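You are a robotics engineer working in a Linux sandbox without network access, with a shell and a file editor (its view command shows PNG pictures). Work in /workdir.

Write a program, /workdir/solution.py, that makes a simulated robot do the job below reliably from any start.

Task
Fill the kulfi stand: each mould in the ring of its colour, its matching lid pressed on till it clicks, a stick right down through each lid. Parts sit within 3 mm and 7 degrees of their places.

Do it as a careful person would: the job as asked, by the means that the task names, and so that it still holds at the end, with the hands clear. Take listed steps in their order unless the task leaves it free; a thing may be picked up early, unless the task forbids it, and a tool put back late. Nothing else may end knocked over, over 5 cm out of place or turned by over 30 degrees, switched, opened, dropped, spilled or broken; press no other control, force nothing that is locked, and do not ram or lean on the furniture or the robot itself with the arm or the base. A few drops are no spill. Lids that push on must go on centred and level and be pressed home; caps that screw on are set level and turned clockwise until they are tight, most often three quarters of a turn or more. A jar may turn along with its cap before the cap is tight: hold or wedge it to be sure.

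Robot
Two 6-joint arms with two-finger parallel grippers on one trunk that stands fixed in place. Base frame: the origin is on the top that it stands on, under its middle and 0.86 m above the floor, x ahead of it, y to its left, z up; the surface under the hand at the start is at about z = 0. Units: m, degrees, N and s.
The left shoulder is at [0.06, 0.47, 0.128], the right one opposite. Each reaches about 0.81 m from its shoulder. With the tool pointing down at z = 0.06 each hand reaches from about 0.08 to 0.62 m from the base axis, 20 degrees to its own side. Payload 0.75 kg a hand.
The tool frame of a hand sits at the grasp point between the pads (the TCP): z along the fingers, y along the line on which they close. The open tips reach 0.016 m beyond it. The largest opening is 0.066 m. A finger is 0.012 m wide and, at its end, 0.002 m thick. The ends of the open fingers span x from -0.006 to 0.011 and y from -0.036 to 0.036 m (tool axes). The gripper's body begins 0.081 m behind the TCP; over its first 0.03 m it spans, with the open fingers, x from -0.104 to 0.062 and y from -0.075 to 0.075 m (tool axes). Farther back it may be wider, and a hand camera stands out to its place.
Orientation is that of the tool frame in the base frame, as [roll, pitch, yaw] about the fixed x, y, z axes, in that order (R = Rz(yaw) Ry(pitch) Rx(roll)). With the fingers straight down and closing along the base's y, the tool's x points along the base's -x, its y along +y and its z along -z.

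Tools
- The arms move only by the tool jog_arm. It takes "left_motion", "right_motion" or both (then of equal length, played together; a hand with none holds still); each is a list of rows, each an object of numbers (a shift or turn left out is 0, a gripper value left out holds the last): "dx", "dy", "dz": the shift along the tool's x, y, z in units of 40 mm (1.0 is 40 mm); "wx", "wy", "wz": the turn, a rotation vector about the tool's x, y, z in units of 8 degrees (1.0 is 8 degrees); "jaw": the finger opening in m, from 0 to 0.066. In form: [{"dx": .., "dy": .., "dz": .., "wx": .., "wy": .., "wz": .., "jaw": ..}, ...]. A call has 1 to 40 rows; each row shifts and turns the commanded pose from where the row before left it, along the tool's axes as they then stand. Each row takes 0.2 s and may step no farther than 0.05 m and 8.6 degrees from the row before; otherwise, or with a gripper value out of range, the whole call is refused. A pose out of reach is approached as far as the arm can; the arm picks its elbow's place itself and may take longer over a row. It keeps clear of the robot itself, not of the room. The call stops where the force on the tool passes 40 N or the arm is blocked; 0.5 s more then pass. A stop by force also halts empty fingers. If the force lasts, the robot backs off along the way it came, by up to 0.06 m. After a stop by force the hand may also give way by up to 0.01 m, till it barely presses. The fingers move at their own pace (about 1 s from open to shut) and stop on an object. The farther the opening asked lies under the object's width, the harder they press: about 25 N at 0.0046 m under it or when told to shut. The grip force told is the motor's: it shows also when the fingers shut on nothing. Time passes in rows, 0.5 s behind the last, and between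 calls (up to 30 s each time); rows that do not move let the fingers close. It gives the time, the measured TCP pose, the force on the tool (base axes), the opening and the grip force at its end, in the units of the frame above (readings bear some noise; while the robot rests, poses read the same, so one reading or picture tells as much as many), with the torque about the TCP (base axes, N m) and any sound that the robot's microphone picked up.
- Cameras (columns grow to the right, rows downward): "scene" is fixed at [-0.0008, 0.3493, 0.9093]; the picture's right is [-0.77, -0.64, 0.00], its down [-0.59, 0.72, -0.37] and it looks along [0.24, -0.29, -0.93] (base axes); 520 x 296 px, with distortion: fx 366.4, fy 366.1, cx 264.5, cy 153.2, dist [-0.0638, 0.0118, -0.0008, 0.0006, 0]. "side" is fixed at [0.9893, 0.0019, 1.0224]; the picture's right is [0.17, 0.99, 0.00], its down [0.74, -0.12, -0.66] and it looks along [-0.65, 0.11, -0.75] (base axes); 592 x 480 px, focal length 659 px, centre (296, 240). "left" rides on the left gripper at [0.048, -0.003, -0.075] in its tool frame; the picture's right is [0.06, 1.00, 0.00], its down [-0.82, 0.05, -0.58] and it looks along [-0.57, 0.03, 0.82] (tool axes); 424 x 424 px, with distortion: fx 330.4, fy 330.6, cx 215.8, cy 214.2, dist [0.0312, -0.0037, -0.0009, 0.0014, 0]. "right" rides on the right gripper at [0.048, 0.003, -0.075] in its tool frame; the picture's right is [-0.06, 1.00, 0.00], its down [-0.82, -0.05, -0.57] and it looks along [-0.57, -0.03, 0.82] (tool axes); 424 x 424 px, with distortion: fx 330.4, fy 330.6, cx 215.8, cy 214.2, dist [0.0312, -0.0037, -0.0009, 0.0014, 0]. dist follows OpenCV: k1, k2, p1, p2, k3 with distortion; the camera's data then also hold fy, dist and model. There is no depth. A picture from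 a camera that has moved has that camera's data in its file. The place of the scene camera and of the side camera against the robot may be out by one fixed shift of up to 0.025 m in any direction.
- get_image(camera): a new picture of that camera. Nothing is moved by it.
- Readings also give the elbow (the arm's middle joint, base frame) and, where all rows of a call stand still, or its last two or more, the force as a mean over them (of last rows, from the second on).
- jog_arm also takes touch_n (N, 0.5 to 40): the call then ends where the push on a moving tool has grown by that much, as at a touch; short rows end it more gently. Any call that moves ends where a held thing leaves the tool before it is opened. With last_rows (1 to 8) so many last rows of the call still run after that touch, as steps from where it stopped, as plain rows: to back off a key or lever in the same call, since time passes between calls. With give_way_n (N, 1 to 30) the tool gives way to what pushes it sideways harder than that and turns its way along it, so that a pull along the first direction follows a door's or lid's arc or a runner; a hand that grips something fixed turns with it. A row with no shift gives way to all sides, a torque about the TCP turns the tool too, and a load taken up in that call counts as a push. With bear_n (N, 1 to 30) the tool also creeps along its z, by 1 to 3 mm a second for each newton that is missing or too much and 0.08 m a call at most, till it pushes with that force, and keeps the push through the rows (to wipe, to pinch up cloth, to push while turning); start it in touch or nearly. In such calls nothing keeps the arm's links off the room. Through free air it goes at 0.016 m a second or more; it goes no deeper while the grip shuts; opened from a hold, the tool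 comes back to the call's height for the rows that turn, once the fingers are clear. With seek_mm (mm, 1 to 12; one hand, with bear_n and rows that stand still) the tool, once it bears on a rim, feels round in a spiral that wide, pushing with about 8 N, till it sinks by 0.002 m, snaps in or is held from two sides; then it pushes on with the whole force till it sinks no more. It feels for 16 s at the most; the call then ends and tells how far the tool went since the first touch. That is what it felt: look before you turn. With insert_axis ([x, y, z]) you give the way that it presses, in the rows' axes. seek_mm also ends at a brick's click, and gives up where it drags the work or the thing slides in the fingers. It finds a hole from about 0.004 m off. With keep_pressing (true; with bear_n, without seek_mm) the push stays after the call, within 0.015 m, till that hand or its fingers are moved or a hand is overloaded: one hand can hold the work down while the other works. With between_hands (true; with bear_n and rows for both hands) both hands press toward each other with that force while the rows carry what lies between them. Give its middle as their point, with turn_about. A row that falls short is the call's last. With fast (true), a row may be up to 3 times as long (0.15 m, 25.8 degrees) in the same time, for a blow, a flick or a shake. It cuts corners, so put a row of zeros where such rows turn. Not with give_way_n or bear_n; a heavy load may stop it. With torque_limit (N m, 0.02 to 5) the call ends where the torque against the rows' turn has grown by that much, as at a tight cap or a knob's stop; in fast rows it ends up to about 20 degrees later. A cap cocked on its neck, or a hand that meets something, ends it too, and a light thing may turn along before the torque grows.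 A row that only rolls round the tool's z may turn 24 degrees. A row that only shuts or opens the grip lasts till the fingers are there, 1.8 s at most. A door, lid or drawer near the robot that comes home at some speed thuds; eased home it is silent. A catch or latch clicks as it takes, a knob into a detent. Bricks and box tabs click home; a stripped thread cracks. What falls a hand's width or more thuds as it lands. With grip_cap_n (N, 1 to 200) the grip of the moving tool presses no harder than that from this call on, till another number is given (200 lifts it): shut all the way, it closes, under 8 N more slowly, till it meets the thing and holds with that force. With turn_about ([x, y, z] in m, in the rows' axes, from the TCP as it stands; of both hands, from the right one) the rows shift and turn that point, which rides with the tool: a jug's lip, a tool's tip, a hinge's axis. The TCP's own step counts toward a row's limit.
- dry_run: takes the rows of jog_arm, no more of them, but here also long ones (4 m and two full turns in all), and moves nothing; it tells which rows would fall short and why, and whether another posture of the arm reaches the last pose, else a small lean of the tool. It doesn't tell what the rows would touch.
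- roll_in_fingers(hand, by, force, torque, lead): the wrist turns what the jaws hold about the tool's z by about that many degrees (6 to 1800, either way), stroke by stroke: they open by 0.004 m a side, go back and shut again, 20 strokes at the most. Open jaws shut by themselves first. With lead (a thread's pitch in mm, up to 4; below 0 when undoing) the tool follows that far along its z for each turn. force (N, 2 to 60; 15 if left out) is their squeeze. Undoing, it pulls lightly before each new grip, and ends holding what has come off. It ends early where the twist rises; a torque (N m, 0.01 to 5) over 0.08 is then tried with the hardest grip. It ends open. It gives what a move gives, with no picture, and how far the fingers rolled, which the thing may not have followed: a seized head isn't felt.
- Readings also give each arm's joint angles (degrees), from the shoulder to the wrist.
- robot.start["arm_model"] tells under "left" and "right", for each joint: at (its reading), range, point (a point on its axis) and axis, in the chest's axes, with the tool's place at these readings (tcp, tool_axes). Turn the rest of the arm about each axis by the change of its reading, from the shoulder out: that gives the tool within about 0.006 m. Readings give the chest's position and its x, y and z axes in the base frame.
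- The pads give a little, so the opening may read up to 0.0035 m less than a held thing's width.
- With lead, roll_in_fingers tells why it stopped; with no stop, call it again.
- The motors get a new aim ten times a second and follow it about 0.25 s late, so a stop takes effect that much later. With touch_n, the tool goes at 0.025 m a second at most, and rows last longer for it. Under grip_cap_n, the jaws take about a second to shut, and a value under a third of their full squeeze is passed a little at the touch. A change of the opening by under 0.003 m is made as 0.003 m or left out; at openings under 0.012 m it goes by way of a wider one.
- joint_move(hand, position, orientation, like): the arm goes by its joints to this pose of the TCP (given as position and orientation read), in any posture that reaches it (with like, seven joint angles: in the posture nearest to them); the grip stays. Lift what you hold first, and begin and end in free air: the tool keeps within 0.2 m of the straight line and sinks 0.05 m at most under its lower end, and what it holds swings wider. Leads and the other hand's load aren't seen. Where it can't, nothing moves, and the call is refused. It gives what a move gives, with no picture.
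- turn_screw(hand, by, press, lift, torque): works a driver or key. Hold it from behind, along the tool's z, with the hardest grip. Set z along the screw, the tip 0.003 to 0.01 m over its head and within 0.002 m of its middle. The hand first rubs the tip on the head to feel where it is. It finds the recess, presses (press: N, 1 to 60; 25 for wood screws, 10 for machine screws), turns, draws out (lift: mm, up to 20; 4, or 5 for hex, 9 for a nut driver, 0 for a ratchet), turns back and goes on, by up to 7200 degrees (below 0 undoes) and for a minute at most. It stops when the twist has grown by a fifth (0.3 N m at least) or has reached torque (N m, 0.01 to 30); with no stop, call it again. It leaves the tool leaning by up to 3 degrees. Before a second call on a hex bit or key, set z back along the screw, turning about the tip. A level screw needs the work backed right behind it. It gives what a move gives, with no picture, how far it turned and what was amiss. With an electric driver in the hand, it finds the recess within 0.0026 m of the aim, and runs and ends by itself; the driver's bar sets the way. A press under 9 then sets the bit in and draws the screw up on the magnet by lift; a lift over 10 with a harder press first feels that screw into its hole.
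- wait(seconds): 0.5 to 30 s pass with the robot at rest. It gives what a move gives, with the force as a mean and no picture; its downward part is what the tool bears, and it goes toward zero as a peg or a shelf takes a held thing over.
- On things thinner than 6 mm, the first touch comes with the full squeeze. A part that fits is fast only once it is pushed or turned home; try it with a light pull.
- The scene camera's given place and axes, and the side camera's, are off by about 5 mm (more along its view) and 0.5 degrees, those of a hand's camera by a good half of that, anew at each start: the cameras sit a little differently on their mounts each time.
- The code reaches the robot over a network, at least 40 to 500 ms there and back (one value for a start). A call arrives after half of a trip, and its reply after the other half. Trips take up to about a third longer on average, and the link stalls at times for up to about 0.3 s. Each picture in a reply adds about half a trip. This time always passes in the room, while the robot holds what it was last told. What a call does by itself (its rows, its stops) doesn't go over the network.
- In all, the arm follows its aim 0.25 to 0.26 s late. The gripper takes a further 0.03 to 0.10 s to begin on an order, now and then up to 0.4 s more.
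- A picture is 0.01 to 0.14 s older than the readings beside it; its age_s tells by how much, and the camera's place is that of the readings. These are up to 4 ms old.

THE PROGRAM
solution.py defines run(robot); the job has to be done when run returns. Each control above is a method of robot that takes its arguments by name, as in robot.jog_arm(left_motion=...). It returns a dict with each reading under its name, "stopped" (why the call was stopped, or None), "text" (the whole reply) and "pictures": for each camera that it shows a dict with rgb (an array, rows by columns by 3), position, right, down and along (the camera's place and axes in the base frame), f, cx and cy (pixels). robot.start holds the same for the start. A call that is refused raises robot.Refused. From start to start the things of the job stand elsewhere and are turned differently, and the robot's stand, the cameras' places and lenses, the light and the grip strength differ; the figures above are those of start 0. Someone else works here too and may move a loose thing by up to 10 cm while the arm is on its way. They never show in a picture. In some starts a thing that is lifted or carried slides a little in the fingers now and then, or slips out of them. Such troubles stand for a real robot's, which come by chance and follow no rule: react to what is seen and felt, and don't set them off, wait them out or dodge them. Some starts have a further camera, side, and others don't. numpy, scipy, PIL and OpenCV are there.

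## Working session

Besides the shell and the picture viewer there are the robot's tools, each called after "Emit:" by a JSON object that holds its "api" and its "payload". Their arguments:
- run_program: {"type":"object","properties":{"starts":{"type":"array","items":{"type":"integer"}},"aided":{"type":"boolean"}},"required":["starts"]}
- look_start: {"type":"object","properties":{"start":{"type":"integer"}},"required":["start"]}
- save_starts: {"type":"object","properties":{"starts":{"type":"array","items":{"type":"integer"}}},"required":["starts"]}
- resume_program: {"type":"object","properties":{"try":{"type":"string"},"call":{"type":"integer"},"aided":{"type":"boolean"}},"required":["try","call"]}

Start 0 reads:
clock: 0.0
left_position: [0.3546, 0.3531, 0.302]
left_orientation: [179.8, -0.6, -180.0]
left_ft_force: [-0.1, -0.1, 0.1]
left_ft_torque: [0.02, 0.0, 0.02]
left_finger_gap: 0.066
left_gripper_force: 0.0
left_joint angles: [21.6, -6.1, 0.0, 82.8, 0.0, 104.0, 21.6]
left_elbow: [0.0852, 0.46, 0.4331]
right_position: [0.2891, -0.0017, 0.228]
right_orientation: [-179.2, -0.4, -179.7]
right_ft_force: [-0.6, -0.6, -0.8]
right_ft_torque: [-0.02, -0.04, 0.01]
right_finger_gap: 0.066
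right_gripper_force: 0.0
right_joint angles: [63.9, 44.4, 0.0, 20.5, 0.1, 116.0, 63.7]
right_elbow: [0.171, -0.243, 0.3011]
chest position: [0.0001, 0.0001, 0.1282]
chest axes: [[1.0, 0.0004, 0.0], [-0.0004, 1.0, 0.0], [0.0, 0.0, 1.0]]
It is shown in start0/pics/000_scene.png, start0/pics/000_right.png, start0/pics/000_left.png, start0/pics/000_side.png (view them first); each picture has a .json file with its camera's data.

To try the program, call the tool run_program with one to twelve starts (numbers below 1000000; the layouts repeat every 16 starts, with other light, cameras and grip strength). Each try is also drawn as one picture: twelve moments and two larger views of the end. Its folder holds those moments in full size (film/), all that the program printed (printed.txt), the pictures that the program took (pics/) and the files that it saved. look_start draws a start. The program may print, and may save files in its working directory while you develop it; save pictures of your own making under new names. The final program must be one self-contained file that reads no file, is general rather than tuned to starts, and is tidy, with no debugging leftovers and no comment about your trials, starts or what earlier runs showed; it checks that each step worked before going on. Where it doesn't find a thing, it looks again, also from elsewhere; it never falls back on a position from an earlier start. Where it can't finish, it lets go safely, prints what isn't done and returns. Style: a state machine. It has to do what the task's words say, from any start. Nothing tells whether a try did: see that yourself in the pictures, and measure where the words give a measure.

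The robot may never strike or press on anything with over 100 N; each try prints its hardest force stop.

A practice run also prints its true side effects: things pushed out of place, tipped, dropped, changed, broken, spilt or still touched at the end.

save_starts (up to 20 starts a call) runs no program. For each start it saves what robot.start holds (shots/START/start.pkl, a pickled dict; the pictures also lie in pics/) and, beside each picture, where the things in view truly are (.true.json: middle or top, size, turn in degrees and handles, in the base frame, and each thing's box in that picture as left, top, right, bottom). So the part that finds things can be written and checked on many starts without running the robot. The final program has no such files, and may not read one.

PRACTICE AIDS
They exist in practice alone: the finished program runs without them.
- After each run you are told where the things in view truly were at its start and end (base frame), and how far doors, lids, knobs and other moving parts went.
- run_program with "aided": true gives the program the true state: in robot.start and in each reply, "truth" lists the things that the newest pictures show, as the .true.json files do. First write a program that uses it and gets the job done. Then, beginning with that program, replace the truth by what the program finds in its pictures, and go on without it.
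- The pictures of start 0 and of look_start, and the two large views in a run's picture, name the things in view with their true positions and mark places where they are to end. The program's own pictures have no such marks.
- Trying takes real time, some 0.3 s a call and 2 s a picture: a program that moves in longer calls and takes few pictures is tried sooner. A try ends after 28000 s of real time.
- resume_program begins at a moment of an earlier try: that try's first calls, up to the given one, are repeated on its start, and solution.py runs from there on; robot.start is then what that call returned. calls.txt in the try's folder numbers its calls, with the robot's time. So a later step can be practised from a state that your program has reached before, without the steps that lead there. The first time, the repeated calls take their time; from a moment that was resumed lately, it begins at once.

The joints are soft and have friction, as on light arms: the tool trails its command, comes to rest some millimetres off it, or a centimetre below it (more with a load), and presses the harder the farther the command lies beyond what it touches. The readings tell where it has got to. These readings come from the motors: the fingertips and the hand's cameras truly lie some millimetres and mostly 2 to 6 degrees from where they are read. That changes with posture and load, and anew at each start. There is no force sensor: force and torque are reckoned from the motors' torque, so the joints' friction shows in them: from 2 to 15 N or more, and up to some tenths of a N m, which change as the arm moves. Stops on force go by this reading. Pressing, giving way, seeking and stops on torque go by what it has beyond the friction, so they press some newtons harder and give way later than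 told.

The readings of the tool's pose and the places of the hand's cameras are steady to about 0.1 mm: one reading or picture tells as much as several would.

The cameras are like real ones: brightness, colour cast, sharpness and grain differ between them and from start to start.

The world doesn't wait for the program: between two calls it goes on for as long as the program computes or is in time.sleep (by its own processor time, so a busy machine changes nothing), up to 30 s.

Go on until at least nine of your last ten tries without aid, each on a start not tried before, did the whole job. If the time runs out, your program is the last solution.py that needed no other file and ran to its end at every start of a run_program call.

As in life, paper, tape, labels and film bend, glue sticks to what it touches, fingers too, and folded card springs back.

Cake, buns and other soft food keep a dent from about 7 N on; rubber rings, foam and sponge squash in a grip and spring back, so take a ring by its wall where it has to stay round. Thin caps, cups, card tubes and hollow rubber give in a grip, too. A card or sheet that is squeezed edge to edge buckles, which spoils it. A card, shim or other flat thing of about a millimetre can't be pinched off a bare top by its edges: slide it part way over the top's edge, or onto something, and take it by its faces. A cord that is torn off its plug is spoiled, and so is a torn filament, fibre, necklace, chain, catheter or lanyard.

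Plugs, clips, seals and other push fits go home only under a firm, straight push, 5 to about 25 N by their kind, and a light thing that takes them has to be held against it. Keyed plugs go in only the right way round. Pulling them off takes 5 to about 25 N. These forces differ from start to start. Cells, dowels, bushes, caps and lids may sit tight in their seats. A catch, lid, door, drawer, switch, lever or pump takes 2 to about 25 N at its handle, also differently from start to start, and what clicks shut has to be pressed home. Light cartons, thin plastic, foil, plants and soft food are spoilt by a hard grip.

```bash
cd /workdir; ls -laR . | head -60; nproc; free -g; python3 -c "import numpy, scipy, cv2, PIL; print(numpy.__version__, scipy.__version__, cv2.__version__, PIL.__version__)"; python3 --version
```

```text
.:
total 16
drwxr-xr-x  4 agent agent 4096 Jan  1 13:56 .
drwxr-xr-x 22 root  root  4096 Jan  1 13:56 ..
drwxr-xr-x  2 agent agent 4096 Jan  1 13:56 pics
drwxr-xr-x  3 agent agent 4096 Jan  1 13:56 start0

./pics:
total 8
drwxr-xr-x 2 agent agent 4096 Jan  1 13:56 .
drwxr-xr-x 4 agent agent 4096 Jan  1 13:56 ..

./start0:
total 12
drwxr-xr-x 3 agent agent 4096 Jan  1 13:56 .
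drwxr-xr-x 4 agent agent 4096 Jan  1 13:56 ..
drwxr-xr-x 2 agent agent 4096 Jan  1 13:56 pics

./start0/pics:
total 1240
drwxr-xr-x 2 agent agent   4096 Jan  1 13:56 .
drwxr-xr-x 3 agent agent   4096 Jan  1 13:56 ..
-rw-r--r-- 1 agent agent    276 Jan  1  1970 000_left.json
-rw-r--r-- 1 agent agent 242897 Jan  1  1970 000_left.png
-rw-r--r-- 1 agent agent    278 Jan  1  1970 000_right.json
-rw-r--r-- 1 agent agent 253620 Jan  1  1970 000_right.png
-rw-r--r-- 1 agent agent    279 Jan  1  1970 000_scene.json
-rw-r--r-- 1 agent agent 271663 Jan  1  1970 000_scene.png
-rw-r--r-- 1 agent agent    197 Jan  1  1970 000_side.json
-rw-r--r-- 1 agent agent 467754 Jan  1  1970 000_side.png
2
               total        used        free      shared  buff/cache   available
Mem:               3           0           3           0           0           3
Swap:              0           0           0
2.3.5 1.16.1 4.12.0 12.3.0
Python 3.13.15
```

View /workdir/start0/pics/000_scene.png

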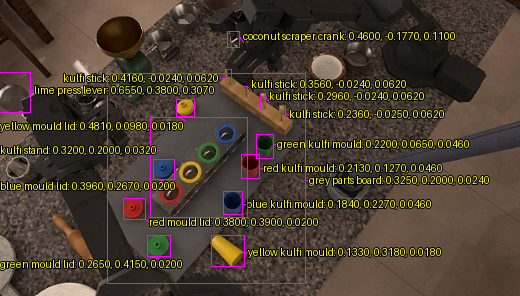

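View /workdir/start0/pics/000_right.png

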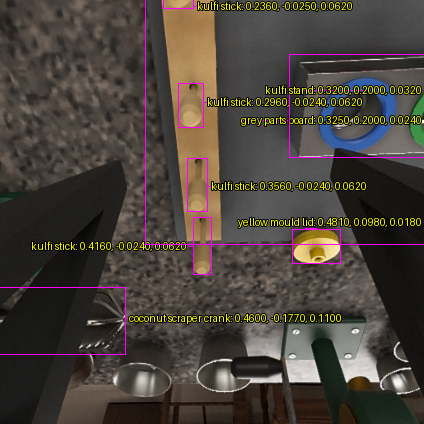

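View /workdir/start0/pics/000_left.png

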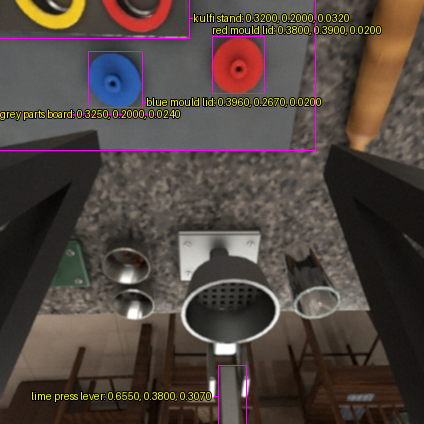

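View /workdir/start0/pics/000_side.png

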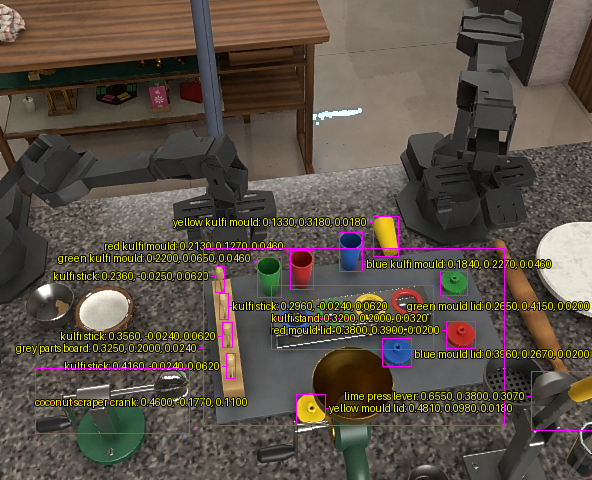

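Emit:
{"api": "save_starts", "payload": {"starts": [0,1,2,3,4,5,6,7,8,9,10,11,12,13,14,15]}}

```text
shots/0: start.pkl, pics/000_scene.true.json, pics/000_right.true.json, pics/000_left.true.json, pics/000_side.true.json
shots/1: start.pkl, pics/000_scene.true.json, pics/000_right.true.json, pics/000_left.true.json, pics/000_side.true.json
shots/2: start.pkl, pics/000_scene.true.json, pics/000_right.true.json, pics/000_left.true.json, pics/000_side.true.json
shots/3: start.pkl, pics/000_scene.true.json, pics/000_right.true.json, pics/000_left.true.json, pics/000_side.true.json
shots/4: start.pkl, pics/000_scene.true.json, pics/000_right.true.json, pics/000_left.true.json, pics/000_side.true.json
shots/5: start.pkl, pics/000_scene.true.json, pics/000_right.true.json, pics/000_left.true.json, pics/000_side.true.json
shots/6: start.pkl, pics/000_scene.true.json, pics/000_right.true.json, pics/000_left.true.json, pics/000_side.true.json
shots/7: start.pkl, pics/000_scene.true.json, pics/000_right.true.json, pics/000_left.true.json, pics/000_side.true.json
shots/8: start.pkl, pics/000_scene.true.json, pics/000_right.true.json, pics/000_left.true.json, pics/000_side.true.json
shots/9: start.pkl, pics/000_scene.true.json, pics/000_right.true.json, pics/000_left.true.json, pics/000_side.true.json
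shots/10: start.pkl, pics/000_scene.true.json, pics/000_right.true.json, pics/000_left.true.json, pics/000_side.true.json
shots/11: start.pkl, pics/000_scene.true.json, pics/000_right.true.json, pics/000_left.true.json, pics/000_side.true.json
shots/12: start.pkl, pics/000_scene.true.json, pics/000_right.true.json, pics/000_left.true.json, pics/000_side.true.json
shots/13: start.pkl, pics/000_scene.true.json, pics/000_right.true.json, pics/000_left.true.json, pics/000_side.true.json
shots/14: start.pkl, pics/000_scene.true.json, pics/000_right.true.json, pics/000_left.true.json, pics/000_side.true.json
shots/15: start.pkl, pics/000_scene.true.json, pics/000_right.true.json, pics/000_left.true.json, pics/000_side.true.json
```

```bash
cd /workdir; cat start0/pics/*.json; ls -R shots | head -40
```

```text
{"position": [0.308, 0.3502, 0.3782], "right": [-0.0597, 0.9982, 0.0047], "down": [0.8228, 0.0467, 0.5662], "along": [0.5651, 0.0377, -0.8242], "f": 330.4, "cx": 215.8, "cy": 214.2, "fy": 330.6, "dist": [0.0312, -0.0037, -0.0009, 0.0014, 0], "model": "radial", "age_s": 0.036}{"position": [0.2412, 0.0021, 0.3033], "right": [0.0558, 0.9984, -0.0137], "down": [0.8215, -0.0381, 0.5688], "along": [0.5674, -0.043, -0.8223], "f": 330.4, "cx": 215.8, "cy": 214.2, "fy": 330.6, "dist": [0.0312, -0.0037, -0.0009, 0.0014, 0], "model": "radial", "age_s": 0.054}{"position": [-0.0008, 0.3493, 0.9093], "right": [-0.7723, -0.6352, 0.0], "down": [-0.5896, 0.7168, -0.3723], "along": [0.2365, -0.2875, -0.9281], "f": 366.4, "cx": 264.5, "cy": 153.2, "fy": 366.1, "dist": [-0.0638, 0.0118, -0.0008, 0.0006, 0], "model": "radial", "age_s": 0.079}{"position": [0.9893, 0.0019, 1.0224], "right": [0.1652, 0.9863, 0.0], "down": [0.7434, -0.1245, -0.6572], "along": [-0.6482, 0.1086, -0.7537], "f": 659.4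, "cx": 296.0, "cy": 240.0, "age_s": 0.066}shots:
0
1
10
11
12
13
14
15
2
3
4
5
6
7
8
9

shots/0:
pics
start.pkl

shots/0/pics:
000_left.json
000_left.png
000_left.true.json
000_right.json
000_right.png
000_right.true.json
000_scene.json
000_scene.png
000_scene.true.json
000_side.json
000_side.png
000_side.true.json

shots/1:
pics
start.pkl
```

```bash
cd /workdir; cat shots/0/pics/000_scene.true.json; echo; python3 -c "
import pickle
d=pickle.load(open('shots/0/start.pkl','rb'))
for k,v in d.items():
    if k=='pictures':
        for c,p in v.items():
            print(c,{a:(b if a!='rgb' else b.shape) for a,b in p.items()})
    else: print(k,':',v)
"
```

```text
{"time_s": 0.0, "things": [{"name": "red kulfi mould", "centre": [0.213, 0.127, 0.046], "size": [0.044, 0.043, 0.075], "yaw": -23.0, "tilt": 0, "foot_top_z": [0.008, 0.083], "box": [241, 154, 259, 178]}, {"name": "kulfi stick", "centre": [0.236, -0.025, 0.062], "size": [0.014, 0.014, 0.108], "yaw": -90.0, "tilt": 1, "foot_top_z": [0.008, 0.116], "box": [279, 105, 285, 121]}, {"name": "yellow kulfi mould", "centre": [0.133, 0.318, 0.018], "size": [0.044, 0.043, 0.075], "yaw": -113.0, "tilt": 85, "foot_top_z": [-0.011, 0.048], "box": [211, 235, 244, 266]}, {"name": "kulfi stick", "centre": [0.296, -0.024, 0.062], "size": [0.014, 0.014, 0.108], "yaw": -90.0, "tilt": 1, "foot_top_z": [0.008, 0.116], "box": [260, 93, 265, 109]}, {"name": "green kulfi mould", "centre": [0.22, 0.065, 0.046], "size": [0.044, 0.043, 0.075], "yaw": -90.0, "tilt": 0, "foot_top_z": [0.008, 0.083], "box": [256, 134, 273, 158]}, {"name": "kulfi stick", "centre": [0.356, -0.024, 0.062], "size": [0.014, 0.014, 0.108], "yaw": -90.0, "tilt": 1, "foot_top_z": [0.008, 0.116], "box": [243, 86, 247, 97]}, {"name": "blue kulfi mould", "centre": [0.184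, 0.227, 0.046], "size": [0.044, 0.043, 0.075], "yaw": 148.0, "tilt": 0, "foot_top_z": [0.008, 0.083], "box": [223, 191, 242, 214]}, {"name": "kulfi stick", "centre": [0.416, -0.024, 0.062], "size": [0.014, 0.014, 0.108], "yaw": -90.0, "tilt": 1, "foot_top_z": [0.008, 0.116], "box": [225, 69, 231, 85]}, {"name": "red mould lid", "centre": [0.38, 0.39, 0.02], "size": [0.051, 0.051, 0.023], "yaw": 38.0, "tilt": 0, "foot_top_z": [0.008, 0.031], "box": [123, 198, 145, 219]}, {"name": "yellow mould lid", "centre": [0.481, 0.098, 0.018], "size": [0.051, 0.051, 0.023], "yaw": -116.0, "tilt": 16, "foot_top_z": [-0.002, 0.039], "box": [176, 99, 194, 116]}, {"name": "green mould lid", "centre": [0.265, 0.415, 0.02], "size": [0.051, 0.051, 0.023], "yaw": -90.0, "tilt": 0, "foot_top_z": [0.008, 0.031], "box": [147, 235, 170, 256]}, {"name": "blue mould lid", "centre": [0.396, 0.267, 0.02], "size": [0.051, 0.051, 0.023], "yaw": -85.0, "tilt": 0, "foot_top_z": [0.008, 0.031], "box": [153, 159, 174, 179]}, {"name": "coconut scraper crank", "centre": [0.46, -0.177, 0.11], "handles": [[0.46, -0.311, 0.06]], "moves": "turns", "axis": [0.0, -1.0, 0.0], "pivot": [0.46, -0.256, 0.125], "now": 0.0, "shut_open": [0.0, 360.0], "box": [227, 31, 239, 47]}, {"name": "grey parts board", "centre": [0.325, 0.2, 0.024], "size": [0.52, 0.3, 0.048], "yaw": -90.0, "tilt": 0, "foot_top_z": [0.0, 0.048], "box": [107, 73, 305, 283]}, {"name": "kulfi stand", "centre": [0.32, 0.2, 0.032], "size": [0.284, 0.068, 0.047], "yaw": -90.0, "tilt": 0, "foot_top_z": [0.008, 0.055], "box": [150, 117, 247, 217]}, {"name": "lime press lever", "centre": [0.655, 0.38, 0.307], "handles": [[0.694, 0.38, 0.414]], "moves": "turns", "axis": [0.0, 1.0, 0.0], "pivot": [0.638, 0.38, 0.192], "now": 100.0, "shut_open": [0.0, 100.0],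 "box": [-7, 72, 30, 112]}]}
stopped : None
text : clock: 0.0
left_position: [0.3546, 0.3531, 0.302]
left_orientation: [179.8, -0.6, -180.0]
left_ft_force: [-0.1, -0.1, 0.1]
left_ft_torque: [0.02, 0.0, 0.02]
left_finger_gap: 0.066
left_gripper_force: 0.0
left_joint angles: [21.6, -6.1, 0.0, 82.8, 0.0, 104.0, 21.6]
left_elbow: [0.0852, 0.46, 0.4331]
right_position: [0.2891, -0.0017, 0.228]
right_orientation: [-179.2, -0.4, -179.7]
right_ft_force: [-0.6, -0.6, -0.8]
right_ft_torque: [-0.02, -0.04, 0.01]
right_finger_gap: 0.066
right_gripper_force: 0.0
right_joint angles: [63.9, 44.4, 0.0, 20.5, 0.1, 116.0, 63.7]
right_elbow: [0.171, -0.243, 0.3011]
chest position: [0.0001, 0.0001, 0.1282]
chest axes: [[1.0, 0.0004, 0.0], [-0.0004, 1.0, 0.0], [0.0, 0.0, 1.0]]
clock : 0.0
left_position : [0.3546, 0.3531, 0.302]
left_orientation : [179.8, -0.6, -180.0]
left_ft_force : [-0.1, -0.1, 0.1]
left_ft_torque : [0.02, 0.0, 0.02]
left_finger_gap : 0.066
left_gripper_force : 0.0
left_joint angles : [21.6, -6.1, 0.0, 82.8, 0.0, 104.0, 21.6]
left_elbow : [0.0852, 0.46, 0.4331]
right_position : [0.2891, -0.0017, 0.228]
right_orientation : [-179.2, -0.4, -179.7]
right_ft_force : [-0.6, -0.6, -0.8]
right_ft_torque : [-0.02, -0.04, 0.01]
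right_finger_gap : 0.066
right_gripper_force : 0.0
right_joint angles : [63.9, 44.4, 0.0, 20.5, 0.1, 116.0, 63.7]
right_elbow : [0.171, -0.243, 0.3011]
chest position : [0.0001, 0.0001, 0.1282]
chest axes : [[1.0, 0.0004, 0.0], [-0.0004, 1.0, 0.0], [0.0, 0.0, 1.0]]
scene {'position': array([-8.000e-04,  3.493e-01,  9.093e-01]), 'right': array([-0.7723, -0.6352,  0.    ]), 'down': array([-0.5896,  0.7168, -0.3723]), 'along': array([ 0.2365, -0.2875, -0.9281]), 'f': 366.4, 'cx': 264.5, 'cy': 153.2, 'fy': 366.1, 'dist': array([-0.0638,  0.0118, -0.0008,  0.0006,  0.    ]), 'model': 'radial', 'age_s': 0.079, 'rgb': (296, 520, 3)}
right {'position': array([0.2412, 0.0021, 0.3033]), 'right': array([ 0.0558,  0.9984, -0.0137]), 'down': array([ 0.8215, -0.0381,  0.5688]), 'along': array([ 0.5674, -0.043 , -0.8223]), 'f': 330.4, 'cx': 215.8, 'cy': 214.2, 'fy': 330.6, 'dist': array([ 0.0312, -0.0037, -0.0009,  0.0014,  0.    ]), 'model': 'radial', 'age_s': 0.054, 'rgb': (424, 424, 3)}
left {'position': array([0.308 , 0.3502, 0.3782]), 'right': array([-0.0597,  0.9982,  0.0047]), 'down': array([0.8228, 0.0467, 0.5662]), 'along': array([ 0.5651,  0.0377, -0.8242]), 'f': 330.4, 'cx': 215.8, 'cy': 214.2, 'fy': 330.6, 'dist': array([ 0.0312, -0.0037, -0.0009,  0.0014,  0.    ]), 'model': 'radial', 'age_s': 0.036, 'rgb': (424, 424, 3)}
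side {'position': array([0.9893, 0.0019, 1.0224]), 'right': array([0.1652, 0.9863, 0.    ]), 'down': array([ 0.7434, -0.1245, -0.6572]), 'along': array([-0.6482,  0.1086, -0.7537]), 'f': 659.4, 'cx': 296.0, 'cy': 240.0, 'age_s': 0.066, 'rgb': (480, 592, 3)}
arm_model : {'left': {'at': [21.62, -6.09, 0.0, 82.79, 0.04, 103.97, 21.58], 'range': [[-175.0, 175.0], [-104.0, 70.0], [0.0, 0.0], [2.0, 178.0], [-175.0, 175.0], [-105.0, 126.0], [-175.0, 175.0]], 'point': [[0.06, 0.47, -0.048], [0.06, 0.47, 0.0], [0.06, 0.47, 0.0], [0.0855, 0.4599, 0.3047], [0.2664, 0.3882, 0.3507], [0.3569, 0.3523, 0.3737], [0.3557, 0.3527, 0.269]], 'axis': [[0.0, 0.0, -1.0], [0.3685, 0.9296, 0.0], [0.0, 0.0, 0.0], [0.3685, 0.9296, 0.0], [-0.9047, 0.3586, -0.2301], [0.3686, 0.9296, -0.0006], [0.0111, -0.0038, 0.9999]], 'slides': [False, False, False, False, False, False, False], 'tcp': [0.3547, 0.3531, 0.174], 'tool_axes': [[-0.9999, 0.0, 0.0103], [0.0001, 1.0, 0.0038], [-0.0103, 0.0038, -0.9999]]}, 'right': {'at': [63.91, 44.43, 0.0, 20.48, 0.09, 115.98, 63.67], 'range': [[-175.0, 175.0], [-104.0, 70.0], [0.0, 0.0], [2.0, 178.0], [-175.0, 175.0], [-105.0, 126.0], [-175.0, 175.0]], 'point': [[0.06, -0.47, -0.048], [0.06, -0.47, 0.0], [0.06, -0.47, 0.0], [0.1711, -0.2432, 0.1726], [0.2507, -0.0805, 0.2574], [0.2906, 0.0008, 0.2998], [0.2897, -0.0006, 0.195]], 'axis': [[0.0, 0.0, 1.0], [-0.8981, 0.4398, 0.0], [0.0, 0.0, 0.0], [-0.8981, 0.4398, 0.0], [0.3983, 0.8134, 0.424], [-0.8984, 0.4393, 0.0014], [-0.008, -0.0134, -0.9999]], 'slides': [False, False, False, False, False, False, False], 'tcp': [0.289, -0.0019, 0.1001], 'tool_axes': [[-1.0, -0.004, 0.0073], [-0.0041, 0.9999, -0.0133], [-0.0072, -0.0134, -0.9999]]}}
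```

```bash
cd /workdir; mkdir -p dev; cat > dev/mont.py <<'E'
import cv2, numpy as np, sys
def mont(files, cols, scale=1.0):
    ims=[cv2.imread(f) for f in files]
    ims=[cv2.resize(i,None,fx=scale,fy=scale,interpolation=cv2.INTER_CUBIC if scale>1 else cv2.INTER_AREA) for i in ims]
    h=max(i.shape[0] for i in ims); w=max(i.shape[1] for i in ims)
    rows=(len(ims)+cols-1)//cols
    out=np.zeros((rows*h,cols*w,3),np.uint8)
    for k,i in enumerate(ims):
        r,c=divmod(k,cols); out[r*h:r*h+i.shape[0],c*w:c*w+i.shape[1]]=i
        cv2.putText(out,files[k].split('/')[-1][:-4] if 'shots' not in files[k] else files[k].split('/')[1],(c*w+3,r*h+14),0,0.5,(0,255,255),1)
    return out
if __name__=='__main__':
    cv2.imwrite(sys.argv[1],mont(sys.argv[4:],int(sys.argv[2]),float(sys.argv[3])))
E
python3 dev/mont.py dev/m1.png 3 1.0 $(for i in 0 1 2 3 4 5 6 7 8; do echo shots/$i/pics/000_scene.png; done); python3 dev/mont.py dev/m2.png 3 1.0 $(for i in 9 10 11 12 13 14 15; do echo shots/$i/pics/000_scene.png; done)
```

```text
(no output)
```

View /workdir/dev/m1.png

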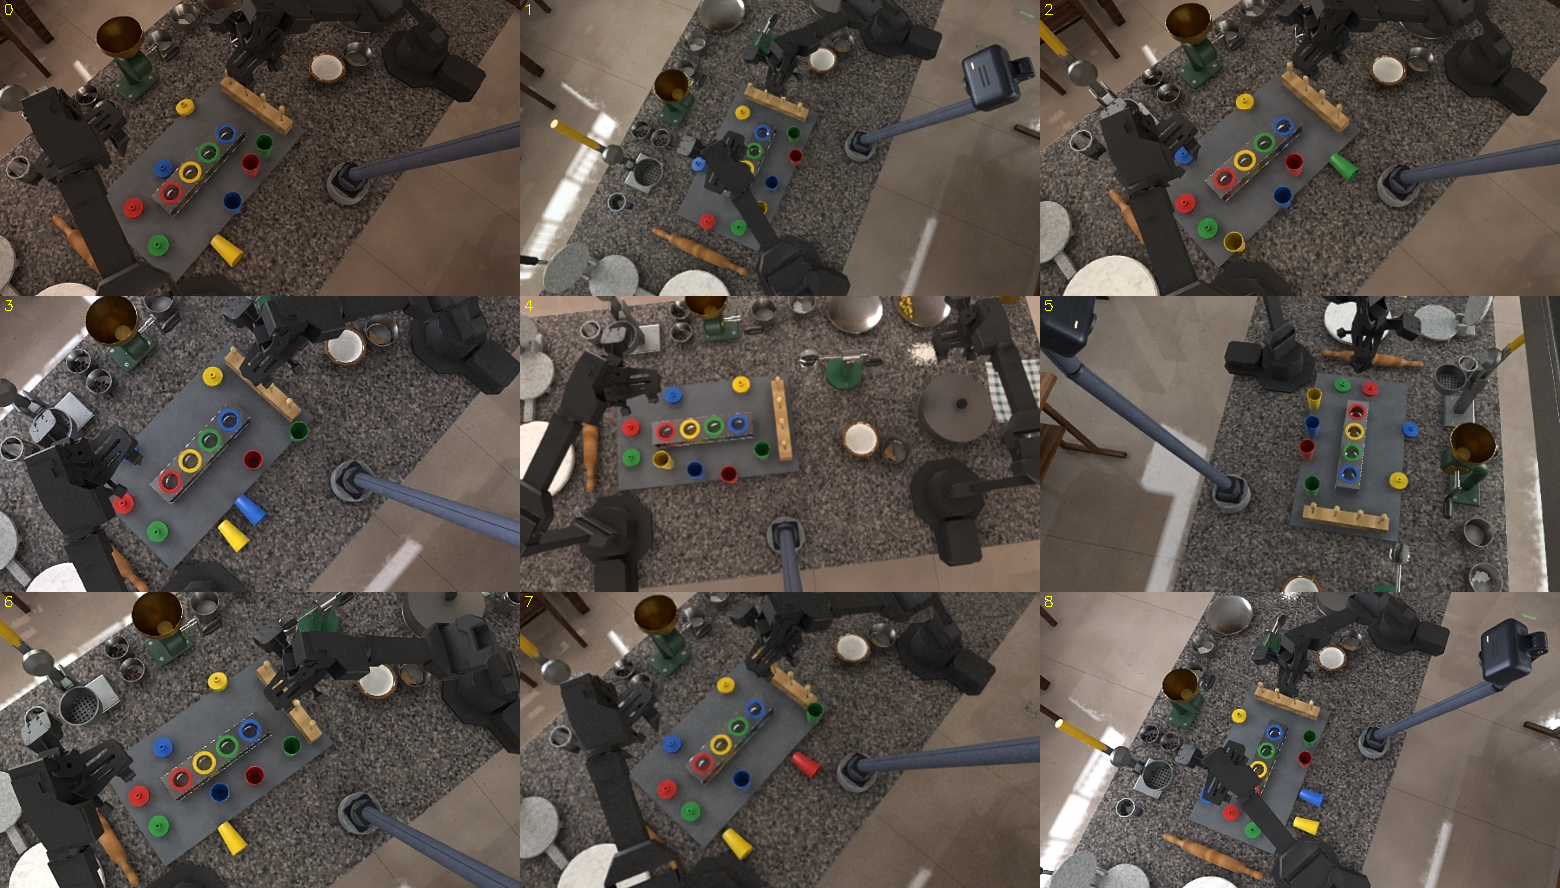

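View /workdir/dev/m2.png

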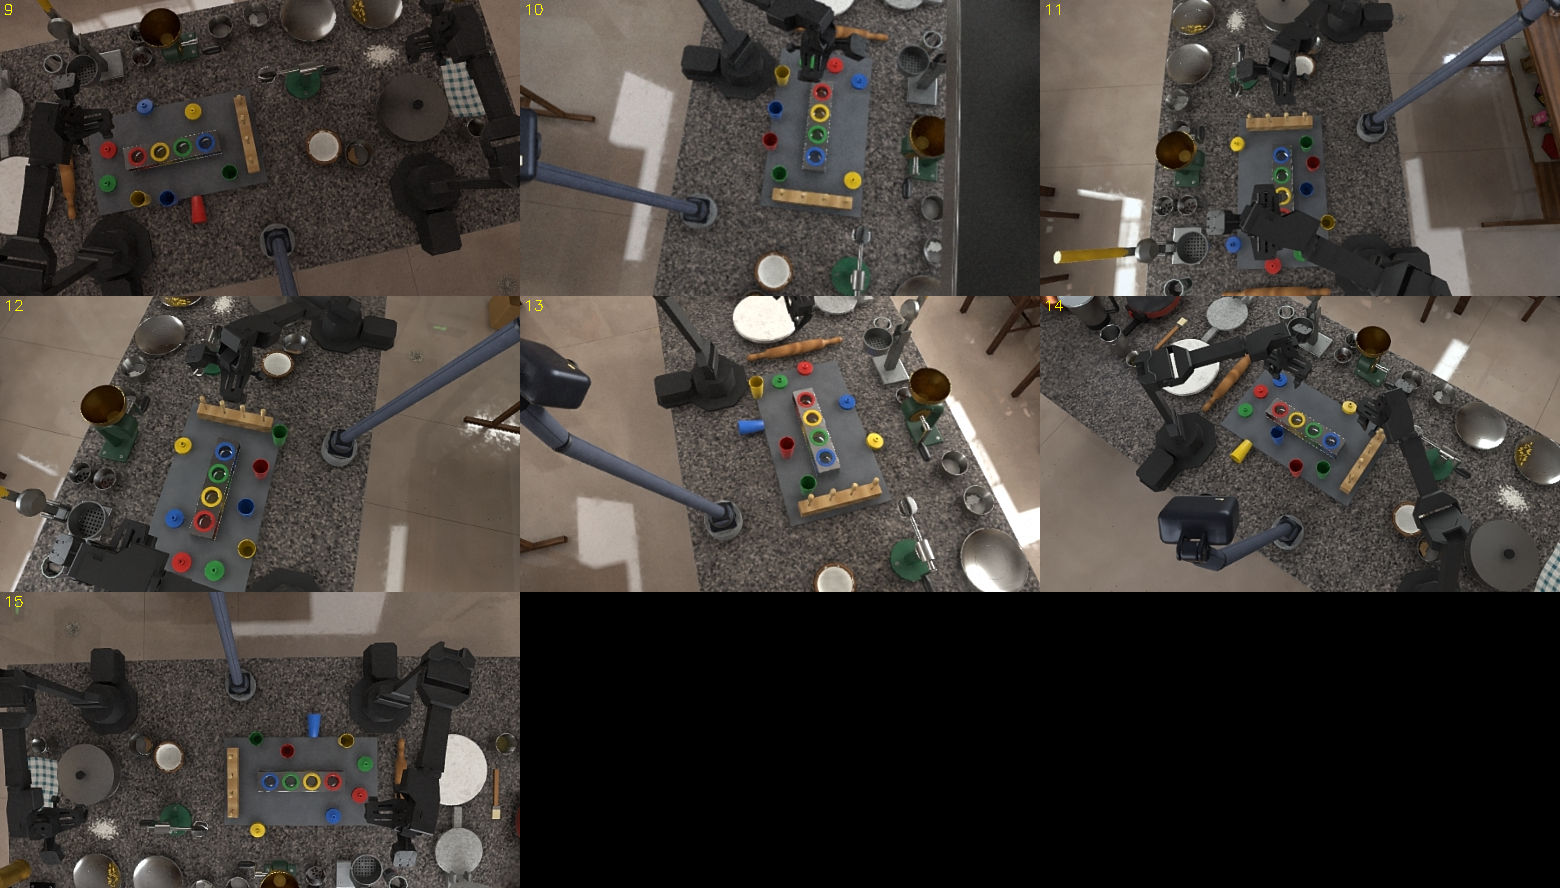

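```bash
cd /workdir; python3 -c "
import json,glob,pickle
for s in range(16):
    th={}
    for f in glob.glob(f'shots/{s}/pics/*.true.json'):
        for t in json.load(open(f))['things']:
            th[(t['name'],tuple(t['centre']))]=t
    d=pickle.load(open(f'shots/{s}/start.pkl','rb'))
    print('== start',s,[k for k in ('scene','side','left','right') if k in d], d['left_position'],d['left_orientation'],d['right_position'],d['right_orientation'],d['chest position'], d['scene']['position'])
    for k in sorted(th):
        t=th[k]
        print('   ',t['name'],t['centre'],t.get('size'),t.get('yaw'),t.get('tilt'))
"
```

```text
Traceback (most recent call last):
  File "<string>", line 9, in <module>
    print('== start',s,[k for k in ('scene','side','left','right') if k in d], d['left_position'],d['left_orientation'],d['right_position'],d['right_orientation'],d['chest position'], d['scene']['position'])
                                                                                                                                                                                        ~^^^^^^^^^
KeyError: 'scene'
```

```bash
cd /workdir; python3 -c "
import json,glob,pickle
for s in range(16):
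    th={}
    for f in glob.glob(f'shots/{s}/pics/*.true.json'):
        for t in json.load(open(f))['things']:
            th[(t['name'],tuple(t['centre']))]=t
    d=pickle.load(open(f'shots/{s}/start.pkl','rb'))
    print('== start',s,list(d['pictures']), d['left_position'],d['left_orientation'],d['right_position'],d['right_orientation'],d['chest position'], d['pictures']['scene']['position'])
    for k in sorted(th):
        t=th[k]
        if 'crank' in t['name'] or 'lever' in t['name']: continue
        print('   ',t['name'][:12],t['centre'],t.get('yaw'),t.get('tilt'),end=';')
    print()
"
```

```text
== start 0 ['scene', 'right', 'left', 'side'] [0.3546, 0.3531, 0.302] [179.8, -0.6, -180.0] [0.2891, -0.0017, 0.228] [-179.2, -0.4, -179.7] [0.0001, 0.0001, 0.1282] [-8.000e-04  3.493e-01  9.093e-01]
    blue kulfi m [0.184, 0.227, 0.046] 148.0 0;    blue mould l [0.396, 0.267, 0.02] -85.0 0;    green kulfi  [0.22, 0.065, 0.046] -90.0 0;    green mould  [0.265, 0.415, 0.02] -90.0 0;    grey parts b [0.325, 0.2, 0.024] -90.0 0;    kulfi stand [0.32, 0.2, 0.032] -90.0 0;    kulfi stick [0.236, -0.025, 0.062] -90.0 1;    kulfi stick [0.296, -0.024, 0.062] -90.0 1;    kulfi stick [0.356, -0.024, 0.062] -90.0 1;    kulfi stick [0.416, -0.024, 0.062] -90.0 1;    red kulfi mo [0.213, 0.127, 0.046] -23.0 0;    red mould li [0.38, 0.39, 0.02] 38.0 0;    yellow kulfi [0.133, 0.318, 0.018] -113.0 85;    yellow mould [0.481, 0.098, 0.018] -116.0 16;
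== start 1 ['scene', 'right', 'left', 'side'] [0.3019, 0.2892, 0.3105] [179.6, -0.6, 179.9] [0.2884, -0.0166, 0.2281] [-179.2, -0.4, -179.7] [0.0001, -0.0001, 0.128] [0.0707 0.4236 1.2925]
    blue kulfi m [0.22, 0.245, 0.046] -90.0 0;    blue mould l [0.482, 0.277, 0.018] 76.0 16;    coconut half [0.24, -0.24, 0.025] -90.0 0;    green kulfi  [0.22, 0.065, 0.046] -90.0 0;    green mould  [0.265, 0.415, 0.02] -90.0 0;    grey parts b [0.325, 0.2, 0.024] -90.0 0;    kulfi stand [0.32, 0.2, 0.032] -90.0 0;    kulfi stick [0.236, -0.025, 0.062] -90.0 1;    kulfi stick [0.296, -0.024, 0.062] -90.0 1;    kulfi stick [0.356, -0.024, 0.062] -90.0 1;    kulfi stick [0.416, -0.024, 0.062] -90.0 1;    red kulfi mo [0.184, 0.134, 0.046] -109.0 0;    red mould li [0.368, 0.439, 0.02] -80.0 0;    yellow kulfi [0.22, 0.335, 0.046] -90.0 0;    yellow mould [0.422, 0.049, 0.02] 76.0 0;
== start 2 ['scene', 'right', 'left', 'side'] [0.3171, 0.3704, 0.268] [179.8, -0.7, 180.0] [0.2886, -0.0113, 0.2281] [-179.1, -0.4, -179.8] [0.0001, 0.0, 0.1281] [-0.0236  0.3288  0.9059]
    blue kulfi m [0.179, 0.234, 0.046] 127.0 0;    blue mould l [0.461, 0.334, 0.02] -113.0 0;    green kulfi  [0.138, 0.058, 0.018] -66.0 85;    green mould  [0.265, 0.415, 0.02] -90.0 0;    grey parts b [0.325, 0.2, 0.024] -90.0 0;    kulfi stand [0.32, 0.2, 0.032] -90.0 0;    kulfi stick [0.236, -0.024, 0.062] -90.0 1;    kulfi stick [0.296, -0.024, 0.062] -90.0 1;    kulfi stick [0.356, -0.024, 0.062] -90.0 1;    kulfi stick [0.416, -0.024, 0.062] -90.0 1;    red kulfi mo [0.22, 0.155, 0.046] -90.0 0;    red mould li [0.355, 0.415, 0.02] -90.0 0;    rolling pin [0.35, 0.535, 0.019] -90.0 0;    yellow kulfi [0.18, 0.388, 0.046] 50.0 0;    yellow mould [0.467, 0.111, 0.02] 76.0 0;
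== start 3 ['scene', 'right', 'left', 'side'] [0.342, 0.3207, 0.2937] [179.7, -0.7, 179.9] [0.2875, -0.0277, 0.2286] [-179.1, -0.4, -179.7] [-0.0001, -0.0001, 0.1279] [0.1349 0.1701 0.973 ]
    blue kulfi m [0.138, 0.222, 0.019] 91.0 85;    blue mould l [0.461, 0.327, 0.02] 70.0 0;    coconut half [0.24, -0.24, 0.025] -90.0 0;    green kulfi  [0.177, 0.008, 0.046] 102.0 0;    green mould  [0.265, 0.415, 0.02] -90.0 0;    grey parts b [0.325, 0.2, 0.024] -90.0 0;    kulfi stand [0.32, 0.2, 0.032] -90.0 0;    kulfi stick [0.236, -0.024, 0.062] -90.0 1;    kulfi stick [0.296, -0.024, 0.062] -90.0 1;    kulfi stick [0.356, -0.024, 0.062] -90.0 1;    kulfi stick [0.416, -0.025, 0.062] -90.0 1;    red kulfi mo [0.209, 0.131, 0.046] -54.0 0;    red mould li [0.375, 0.424, 0.02] 70.0 0;    yellow kulfi [0.126, 0.294, 0.019] 60.0 85;    yellow mould [0.438, 0.041, 0.02] -117.0 0;
== start 4 ['scene', 'right', 'left', 'side'] [0.3282, 0.3013, 0.2835] [179.5, -0.6, 179.9] [0.3955, -0.4691, 0.2032] [179.9, -0.8, 180.0] [-0.0001, 0.0, 0.1279] [ 0.0059 -0.0104  1.0932]
    blue kulfi m [0.198, 0.221, 0.046] 170.0 0;    blue mould l [0.442, 0.286, 0.02] 105.0 0;    green kulfi  [0.233, 0.038, 0.046] -87.0 0;    green mould  [0.265, 0.415, 0.02] -90.0 0;    kulfi stand [0.32, 0.2, 0.032] -90.0 0;    kulfi stick [0.236, -0.024, 0.062] -90.0 1;    kulfi stick [0.296, -0.024, 0.062] -90.0 1;    kulfi stick [0.356, -0.024, 0.062] -90.0 1;    kulfi stick [0.416, -0.025, 0.062] -90.0 1;    peanut meal  [0.2, -0.34, 0.019] -90.0 0;    red kulfi mo [0.176, 0.132, 0.046] 47.0 0;    red mould li [0.355, 0.415, 0.02] -90.0 0;    round spice  [0.3, -0.53, 0.028] -90.0 0;    spice box li [0.3, -0.53, 0.072] -90.0 0;    yellow kulfi [0.236, 0.31, 0.046] -9.0 0;    yellow mould [0.452, 0.082, 0.02] 77.0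 0;
== start 5 ['scene', 'right', 'left', 'side'] [0.3017, 0.2903, 0.323] [179.5, -0.6, 179.9] [0.3955, -0.471, 0.2032] [-179.8, -0.8, 179.9] [0.0, 0.0002, 0.1281] [ 0.2777 -0.2956  1.0643]
    blue kulfi m [0.195, 0.229, 0.046] 163.0 0;    blue mould l [0.491, 0.288, 0.016] -3.0 12;    green kulfi  [0.223, 0.044, 0.046] 21.0 0;    green mould  [0.265, 0.415, 0.02] -90.0 0;    kulfi stand [0.32, 0.2, 0.032] -90.0 0;    kulfi stick [0.236, -0.024, 0.062] -90.0 1;    kulfi stick [0.296, -0.024, 0.062] -90.0 1;    kulfi stick [0.356, -0.024, 0.062] -90.0 1;    kulfi stick [0.416, -0.025, 0.062] -90.0 1;    peanut meal  [0.2, -0.34, 0.019] -90.0 0;    red kulfi mo [0.192, 0.152, 0.046] -113.0 0;    red mould li [0.355, 0.415, 0.02] -90.0 0;    round spice  [0.3, -0.53, 0.028] -90.0 0;    spice box li [0.3, -0.53, 0.072] -90.0 0;    yellow kulfi [0.186, 0.325, 0.046] 116.0 0;    yellow mould [0.464, 0.114, 0.02] -132.0 0;
== start 6 ['scene', 'right', 'left', 'side'] [0.3196, 0.3748, 0.3328] [179.7, -0.7, -180.0] [0.2887, -0.0115, 0.2276] [-179.1, -0.5, -179.8] [-0.0003, -0.0, 0.1281] [0.1164 0.1849 0.9692]
    blue kulfi m [0.236, 0.243, 0.046] -90.0 0;    blue mould l [0.422, 0.299, 0.02] 101.0 0;    coconut half [0.24, -0.24, 0.025] -90.0 0;    green kulfi  [0.226, 0.043, 0.046] 21.0 0;    green mould  [0.265, 0.415, 0.02] -90.0 0;    grey parts b [0.325, 0.2, 0.024] -90.0 0;    kulfi stand [0.32, 0.2, 0.032] -90.0 0;    kulfi stick [0.236, -0.024, 0.062] -90.0 1;    kulfi stick [0.296, -0.024, 0.062] -90.0 1;    kulfi stick [0.356, -0.024, 0.062] -90.0 1;    kulfi stick [0.416, -0.024, 0.062] -90.0 1;    red kulfi mo [0.22, 0.155, 0.046] -90.0 0;    red mould li [0.355, 0.415, 0.02] -90.0 0;    yellow kulfi [0.138, 0.287, 0.018] -89.0 85;    yellow mould [0.487, 0.085, 0.017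] -102.0 14;
== start 7 ['scene', 'right', 'left', 'side'] [0.3649, 0.3071, 0.2856] [179.6, -0.6, 179.9] [0.2883, -0.0162, 0.228] [-179.1, -0.4, -179.7] [-0.0001, -0.0, 0.128] [0.0127 0.2691 0.9229]
    blue kulfi m [0.208, 0.219, 0.046] -147.0 0;    blue mould l [0.438, 0.268, 0.02] -172.0 0;    green kulfi  [0.188, -0.046, 0.046] 9.0 0;    green mould  [0.265, 0.365, 0.02] -90.0 0;    grey parts b [0.325, 0.15, 0.024] -90.0 0;    kulfi stand [0.32, 0.15, 0.032] -90.0 0;    kulfi stick [0.236, -0.074, 0.062] -90.0 1;    kulfi stick [0.296, -0.074, 0.062] -90.0 1;    kulfi stick [0.356, -0.074, 0.062] -90.0 1;    kulfi stick [0.416, -0.075, 0.062] -90.0 1;    red kulfi mo [0.12, 0.07, 0.018] 85.0 85;    red mould li [0.355, 0.365, 0.02] -90.0 0;    yellow kulfi [0.12, 0.344, 0.018] 83.0 85;    yellow mould [0.45, 0.038, 0.02] -159.0 0;
== start 8 ['scene', 'right', 'left', 'side'] [0.3199, 0.3344, 0.2962] [179.6, -0.6, 179.9] [0.2888, -0.0041, 0.2306] [-179.6, -0.2, -179.8] [0.0, 0.0002, 0.1281] [0.0839 0.4832 1.2665]
    blue kulfi m [0.13, 0.248, 0.018] -93.0 85;    blue mould l [0.445, 0.368, 0.02] 101.0 0;    coconut half [0.24, -0.24, 0.025] -90.0 0;    green kulfi  [0.203, 0.079, 0.046] 76.0 0;    green mould  [0.265, 0.415, 0.02] -90.0 0;    grey parts b [0.325, 0.2, 0.024] -90.0 0;    kulfi stand [0.32, 0.2, 0.032] -90.0 0;    kulfi stick [0.236, -0.024, 0.062] -90.0 1;    kulfi stick [0.296, -0.024, 0.062] -90.0 1;    kulfi stick [0.356, -0.024, 0.062] -90.0 1;    kulfi stick [0.416, -0.025, 0.062] -90.0 1;    red kulfi mo [0.191, 0.151, 0.046] 57.0 0;    red mould li [0.352, 0.39, 0.02] 92.0 0;    yellow kulfi [0.115, 0.339, 0.019] -22.0 85;    yellow mould [0.464, 0.075, 0.02] -42.0 0;
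== start 9 ['scene', 'right', 'left', 'side'] [0.3432, 0.3821, 0.2516] [179.7, -0.7, -180.0] [0.3953, -0.4707, 0.2036] [-179.9, -0.8, -179.9] [0.0001, 0.0001, 0.128] [ 0.0755 -0.0022  1.1122]
    blue kulfi m [0.18, 0.278, 0.046] -173.0 0;    blue mould l [0.48, 0.318, 0.018] 119.0 17;    green kulfi  [0.217, 0.093, 0.046] 125.0 0;    green mould  [0.265, 0.465, 0.02] -90.0 0;    grey parts b [0.325, 0.25, 0.024] -90.0 0;    kulfi stand [0.32, 0.25, 0.032] -90.0 0;    kulfi stick [0.236, 0.026, 0.062] -90.0 1;    kulfi stick [0.296, 0.026, 0.062] -90.0 1;    kulfi stick [0.356, 0.026, 0.062] -90.0 1;    kulfi stick [0.416, 0.025, 0.062] -90.0 1;    red kulfi mo [0.135, 0.209, 0.019] -94.0 85;    red mould li [0.367, 0.45, 0.02] 178.0 0;    round spice  [0.3, -0.48, 0.028] -90.0 0;    spice box li [0.3, -0.48, 0.072] -90.0 0;    yellow kulfi [0.195, 0.359, 0.046] -122.0 0;    yellow mould [0.432, 0.173, 0.02] 26.0 0;
== start 10 ['scene', 'right', 'left', 'side'] [0.272, 0.3595, 0.3022] [179.6, -0.5, -180.0] [0.397, -0.4713, 0.2969] [-180.0, -0.8, -180.0] [0.0001, -0.0001, 0.1281] [ 0.238  -0.058   1.1555]
    blue kulfi m [0.187, 0.323, 0.046] -67.0 0;    blue mould l [0.437, 0.469, 0.02] 36.0 0;    green kulfi  [0.223, 0.13, 0.046] -90.0 0;    green mould  [0.265, 0.515, 0.02] -90.0 0;    grey parts b [0.325, 0.3, 0.024] -90.0 0;    kulfi stand [0.32, 0.3, 0.032] -90.0 0;    kulfi stick [0.236, 0.076, 0.062] -90.0 1;    kulfi stick [0.296, 0.076, 0.062] -90.0 1;    kulfi stick [0.356, 0.076, 0.062] -90.0 1;    kulfi stick [0.416, 0.075, 0.062] -90.0 1;    red kulfi mo [0.184, 0.225, 0.046] 84.0 0;    red mould li [0.355, 0.515, 0.02] -90.0 0;    round spice  [0.3, -0.43, 0.028] -90.0 0;    spice box li [0.3, -0.43, 0.072] -90.0 0;    yellow kulfi [0.193, 0.44, 0.046] -180.0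 0;    yellow mould [0.441, 0.147, 0.02] 65.0 0;
== start 11 ['scene', 'right', 'left', 'side'] [0.3262, 0.3251, 0.2979] [179.7, -0.8, 179.9] [0.2865, -0.0371, 0.258] [-179.1, -0.5, -179.8] [0.0, -0.0001, 0.1281] [0.2412 0.3606 0.9725]
    blue kulfi m [0.241, 0.219, 0.046] 2.0 0;    blue mould l [0.487, 0.381, 0.017] -88.0 13;    coconut half [0.24, -0.24, 0.025] -90.0 0;    green kulfi  [0.235, 0.065, 0.046] 150.0 0;    green mould  [0.265, 0.415, 0.02] -90.0 0;    grey parts b [0.325, 0.2, 0.024] -90.0 0;    kulfi stand [0.32, 0.2, 0.032] -90.0 0;    kulfi stick [0.236, -0.024, 0.062] -90.0 1;    kulfi stick [0.296, -0.024, 0.062] -90.0 1;    kulfi stick [0.356, -0.024, 0.062] -90.0 1;    kulfi stick [0.416, -0.025, 0.062] -90.0 1;    red kulfi mo [0.216, 0.135, 0.046] -19.0 0;    red mould li [0.358, 0.45, 0.02] 174.0 0;    yellow kulfi [0.181, 0.324, 0.046] 107.0 0;    yellow mould [0.479, 0.041, 0.019] -31.0 18;
== start 12 ['scene', 'right', 'left', 'side'] [0.3667, 0.4449, 0.2619] [179.9, -0.8, 179.9] [0.2891, -0.0084, 0.2275] [-179.1, -0.5, -179.8] [0.0001, 0.0, 0.1279] [0.1278 0.4357 0.9138]
    blue kulfi m [0.22, 0.245, 0.046] -90.0 0;    blue mould l [0.41, 0.309, 0.02] 93.0 0;    green kulfi  [0.179, 0.015, 0.046] -108.0 0;    green mould  [0.265, 0.415, 0.02] -90.0 0;    grey parts b [0.325, 0.2, 0.024] -90.0 0;    kulfi stand [0.32, 0.2, 0.032] -90.0 0;    kulfi stick [0.236, -0.024, 0.062] -90.0 1;    kulfi stick [0.296, -0.024, 0.062] -90.0 1;    kulfi stick [0.356, -0.024, 0.062] -90.0 1;    kulfi stick [0.416, -0.025, 0.062] -90.0 1;    red kulfi mo [0.208, 0.129, 0.046] -111.0 0;    red mould li [0.355, 0.415, 0.02] -90.0 0;    rolling pin [0.35, 0.535, 0.019] -90.0 0;    yellow kulfi [0.192, 0.347, 0.046] 50.0 0;    yellow mould [0.456, 0.095, 0.02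] 115.0 0;
== start 13 ['scene', 'right', 'left', 'side'] [0.3061, 0.396, 0.31] [179.9, -0.6, -180.0] [0.3953, -0.4706, 0.2032] [-179.9, -0.8, -179.8] [-0.0001, -0.0, 0.1279] [ 0.0963 -0.3156  1.0577]
    blue kulfi m [0.137, 0.272, 0.018] -94.0 85;    blue mould l [0.453, 0.283, 0.02] -176.0 0;    coconut half [0.24, -0.24, 0.025] -90.0 0;    green kulfi  [0.245, 0.026, 0.046] 2.0 0;    green mould  [0.265, 0.415, 0.02] -90.0 0;    kulfi stick [0.236, -0.024, 0.062] -90.0 1;    kulfi stick [0.296, -0.024, 0.062] -90.0 1;    kulfi stick [0.356, -0.024, 0.062] -90.0 1;    kulfi stick [0.416, -0.024, 0.062] -90.0 1;    red kulfi mo [0.22, 0.155, 0.046] -90.0 0;    red mould li [0.36, 0.447, 0.02] -176.0 0;    rolling pin [0.35, 0.535, 0.019] -90.0 0;    spice box li [0.3, -0.53, 0.072] -90.0 0;    yellow kulfi [0.183, 0.385, 0.046] 65.0 0;    yellow mould [0.492, 0.13, 0.016] -116.0 12;
== start 14 ['scene', 'right', 'left', 'side'] [0.3466, 0.2328, 0.2303] [179.5, -0.6, 179.8] [0.3447, -0.0746, 0.2285] [-179.3, -0.5, -179.7] [-0.0001, 0.0, 0.1282] [-0.1217 -0.1386  1.2279]
    blue kulfi m [0.237, 0.203, 0.046] 115.0 0;    blue mould l [0.431, 0.335, 0.02] -161.0 0;    green kulfi  [0.22, 0.015, 0.046] -90.0 0;    green mould  [0.265, 0.365, 0.02] -90.0 0;    grey parts b [0.325, 0.15, 0.024] -90.0 0;    kulfi stand [0.32, 0.15, 0.032] -90.0 0;    kulfi stick [0.236, -0.075, 0.062] -90.0 1;    kulfi stick [0.296, -0.074, 0.062] -90.0 1;    kulfi stick [0.356, -0.074, 0.062] -90.0 1;    kulfi stick [0.416, -0.074, 0.062] -90.0 1;    red kulfi mo [0.178, 0.089, 0.046] 85.0 0;    red mould li [0.355, 0.365, 0.02] -90.0 0;    yellow kulfi [0.138, 0.281, 0.019] 87.0 85;    yellow mould [0.479, 0.07, 0.019] -51.0 18;
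== start 15 ['scene', 'right', 'left', 'side'] [0.3477, 0.3985, 0.29] [179.7, -0.8, 179.9] [0.3955, -0.4697, 0.2037] [-180.0, -0.8, 179.9] [0.0001, -0.0002, 0.128] [0.1959 0.1449 1.0881]
    blue kulfi m [0.136, 0.244, 0.019] 80.0 85;    blue mould l [0.44, 0.309, 0.02] -128.0 0;    green kulfi  [0.181, 0.056, 0.046] 46.0 0;    green mould  [0.265, 0.415, 0.02] -90.0 0;    kulfi stick [0.236, -0.024, 0.062] -90.0 1;    kulfi stick [0.296, -0.024, 0.062] -90.0 1;    kulfi stick [0.356, -0.024, 0.062] -90.0 1;    kulfi stick [0.416, -0.024, 0.062] -90.0 1;    peanut meal  [0.2, -0.34, 0.019] -90.0 0;    red kulfi mo [0.22, 0.155, 0.046] -90.0 0;    red mould li [0.37, 0.397, 0.02] 165.0 0;    rolling pin [0.35, 0.535, 0.019] -90.0 0;    round spice  [0.3, -0.53, 0.028] -90.0 0;    spice box li [0.3, -0.53, 0.072] -90.0 0;    yellow kulfi [0.188, 0.341, 0.046] -137.0 0;    yellow mould [0.491, 0.055, 0.016] -95.0 12;
```

```bash
cd /workdir; python3 dev/mont.py dev/m1.png 3 1.0 $(for i in 0 1 2 3 4 5 6 7 8; do echo shots/$i/pics/000_side.png; done); python3 dev/mont.py dev/m2.png 4 1.0 $(for i in 1 3 5 8 10 12 14 7; do echo shots/$i/pics/000_left.png; done;for i in 1 3 8 14; do echo shots/$i/pics/000_right.png; done)
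```

```text
(no output)
```

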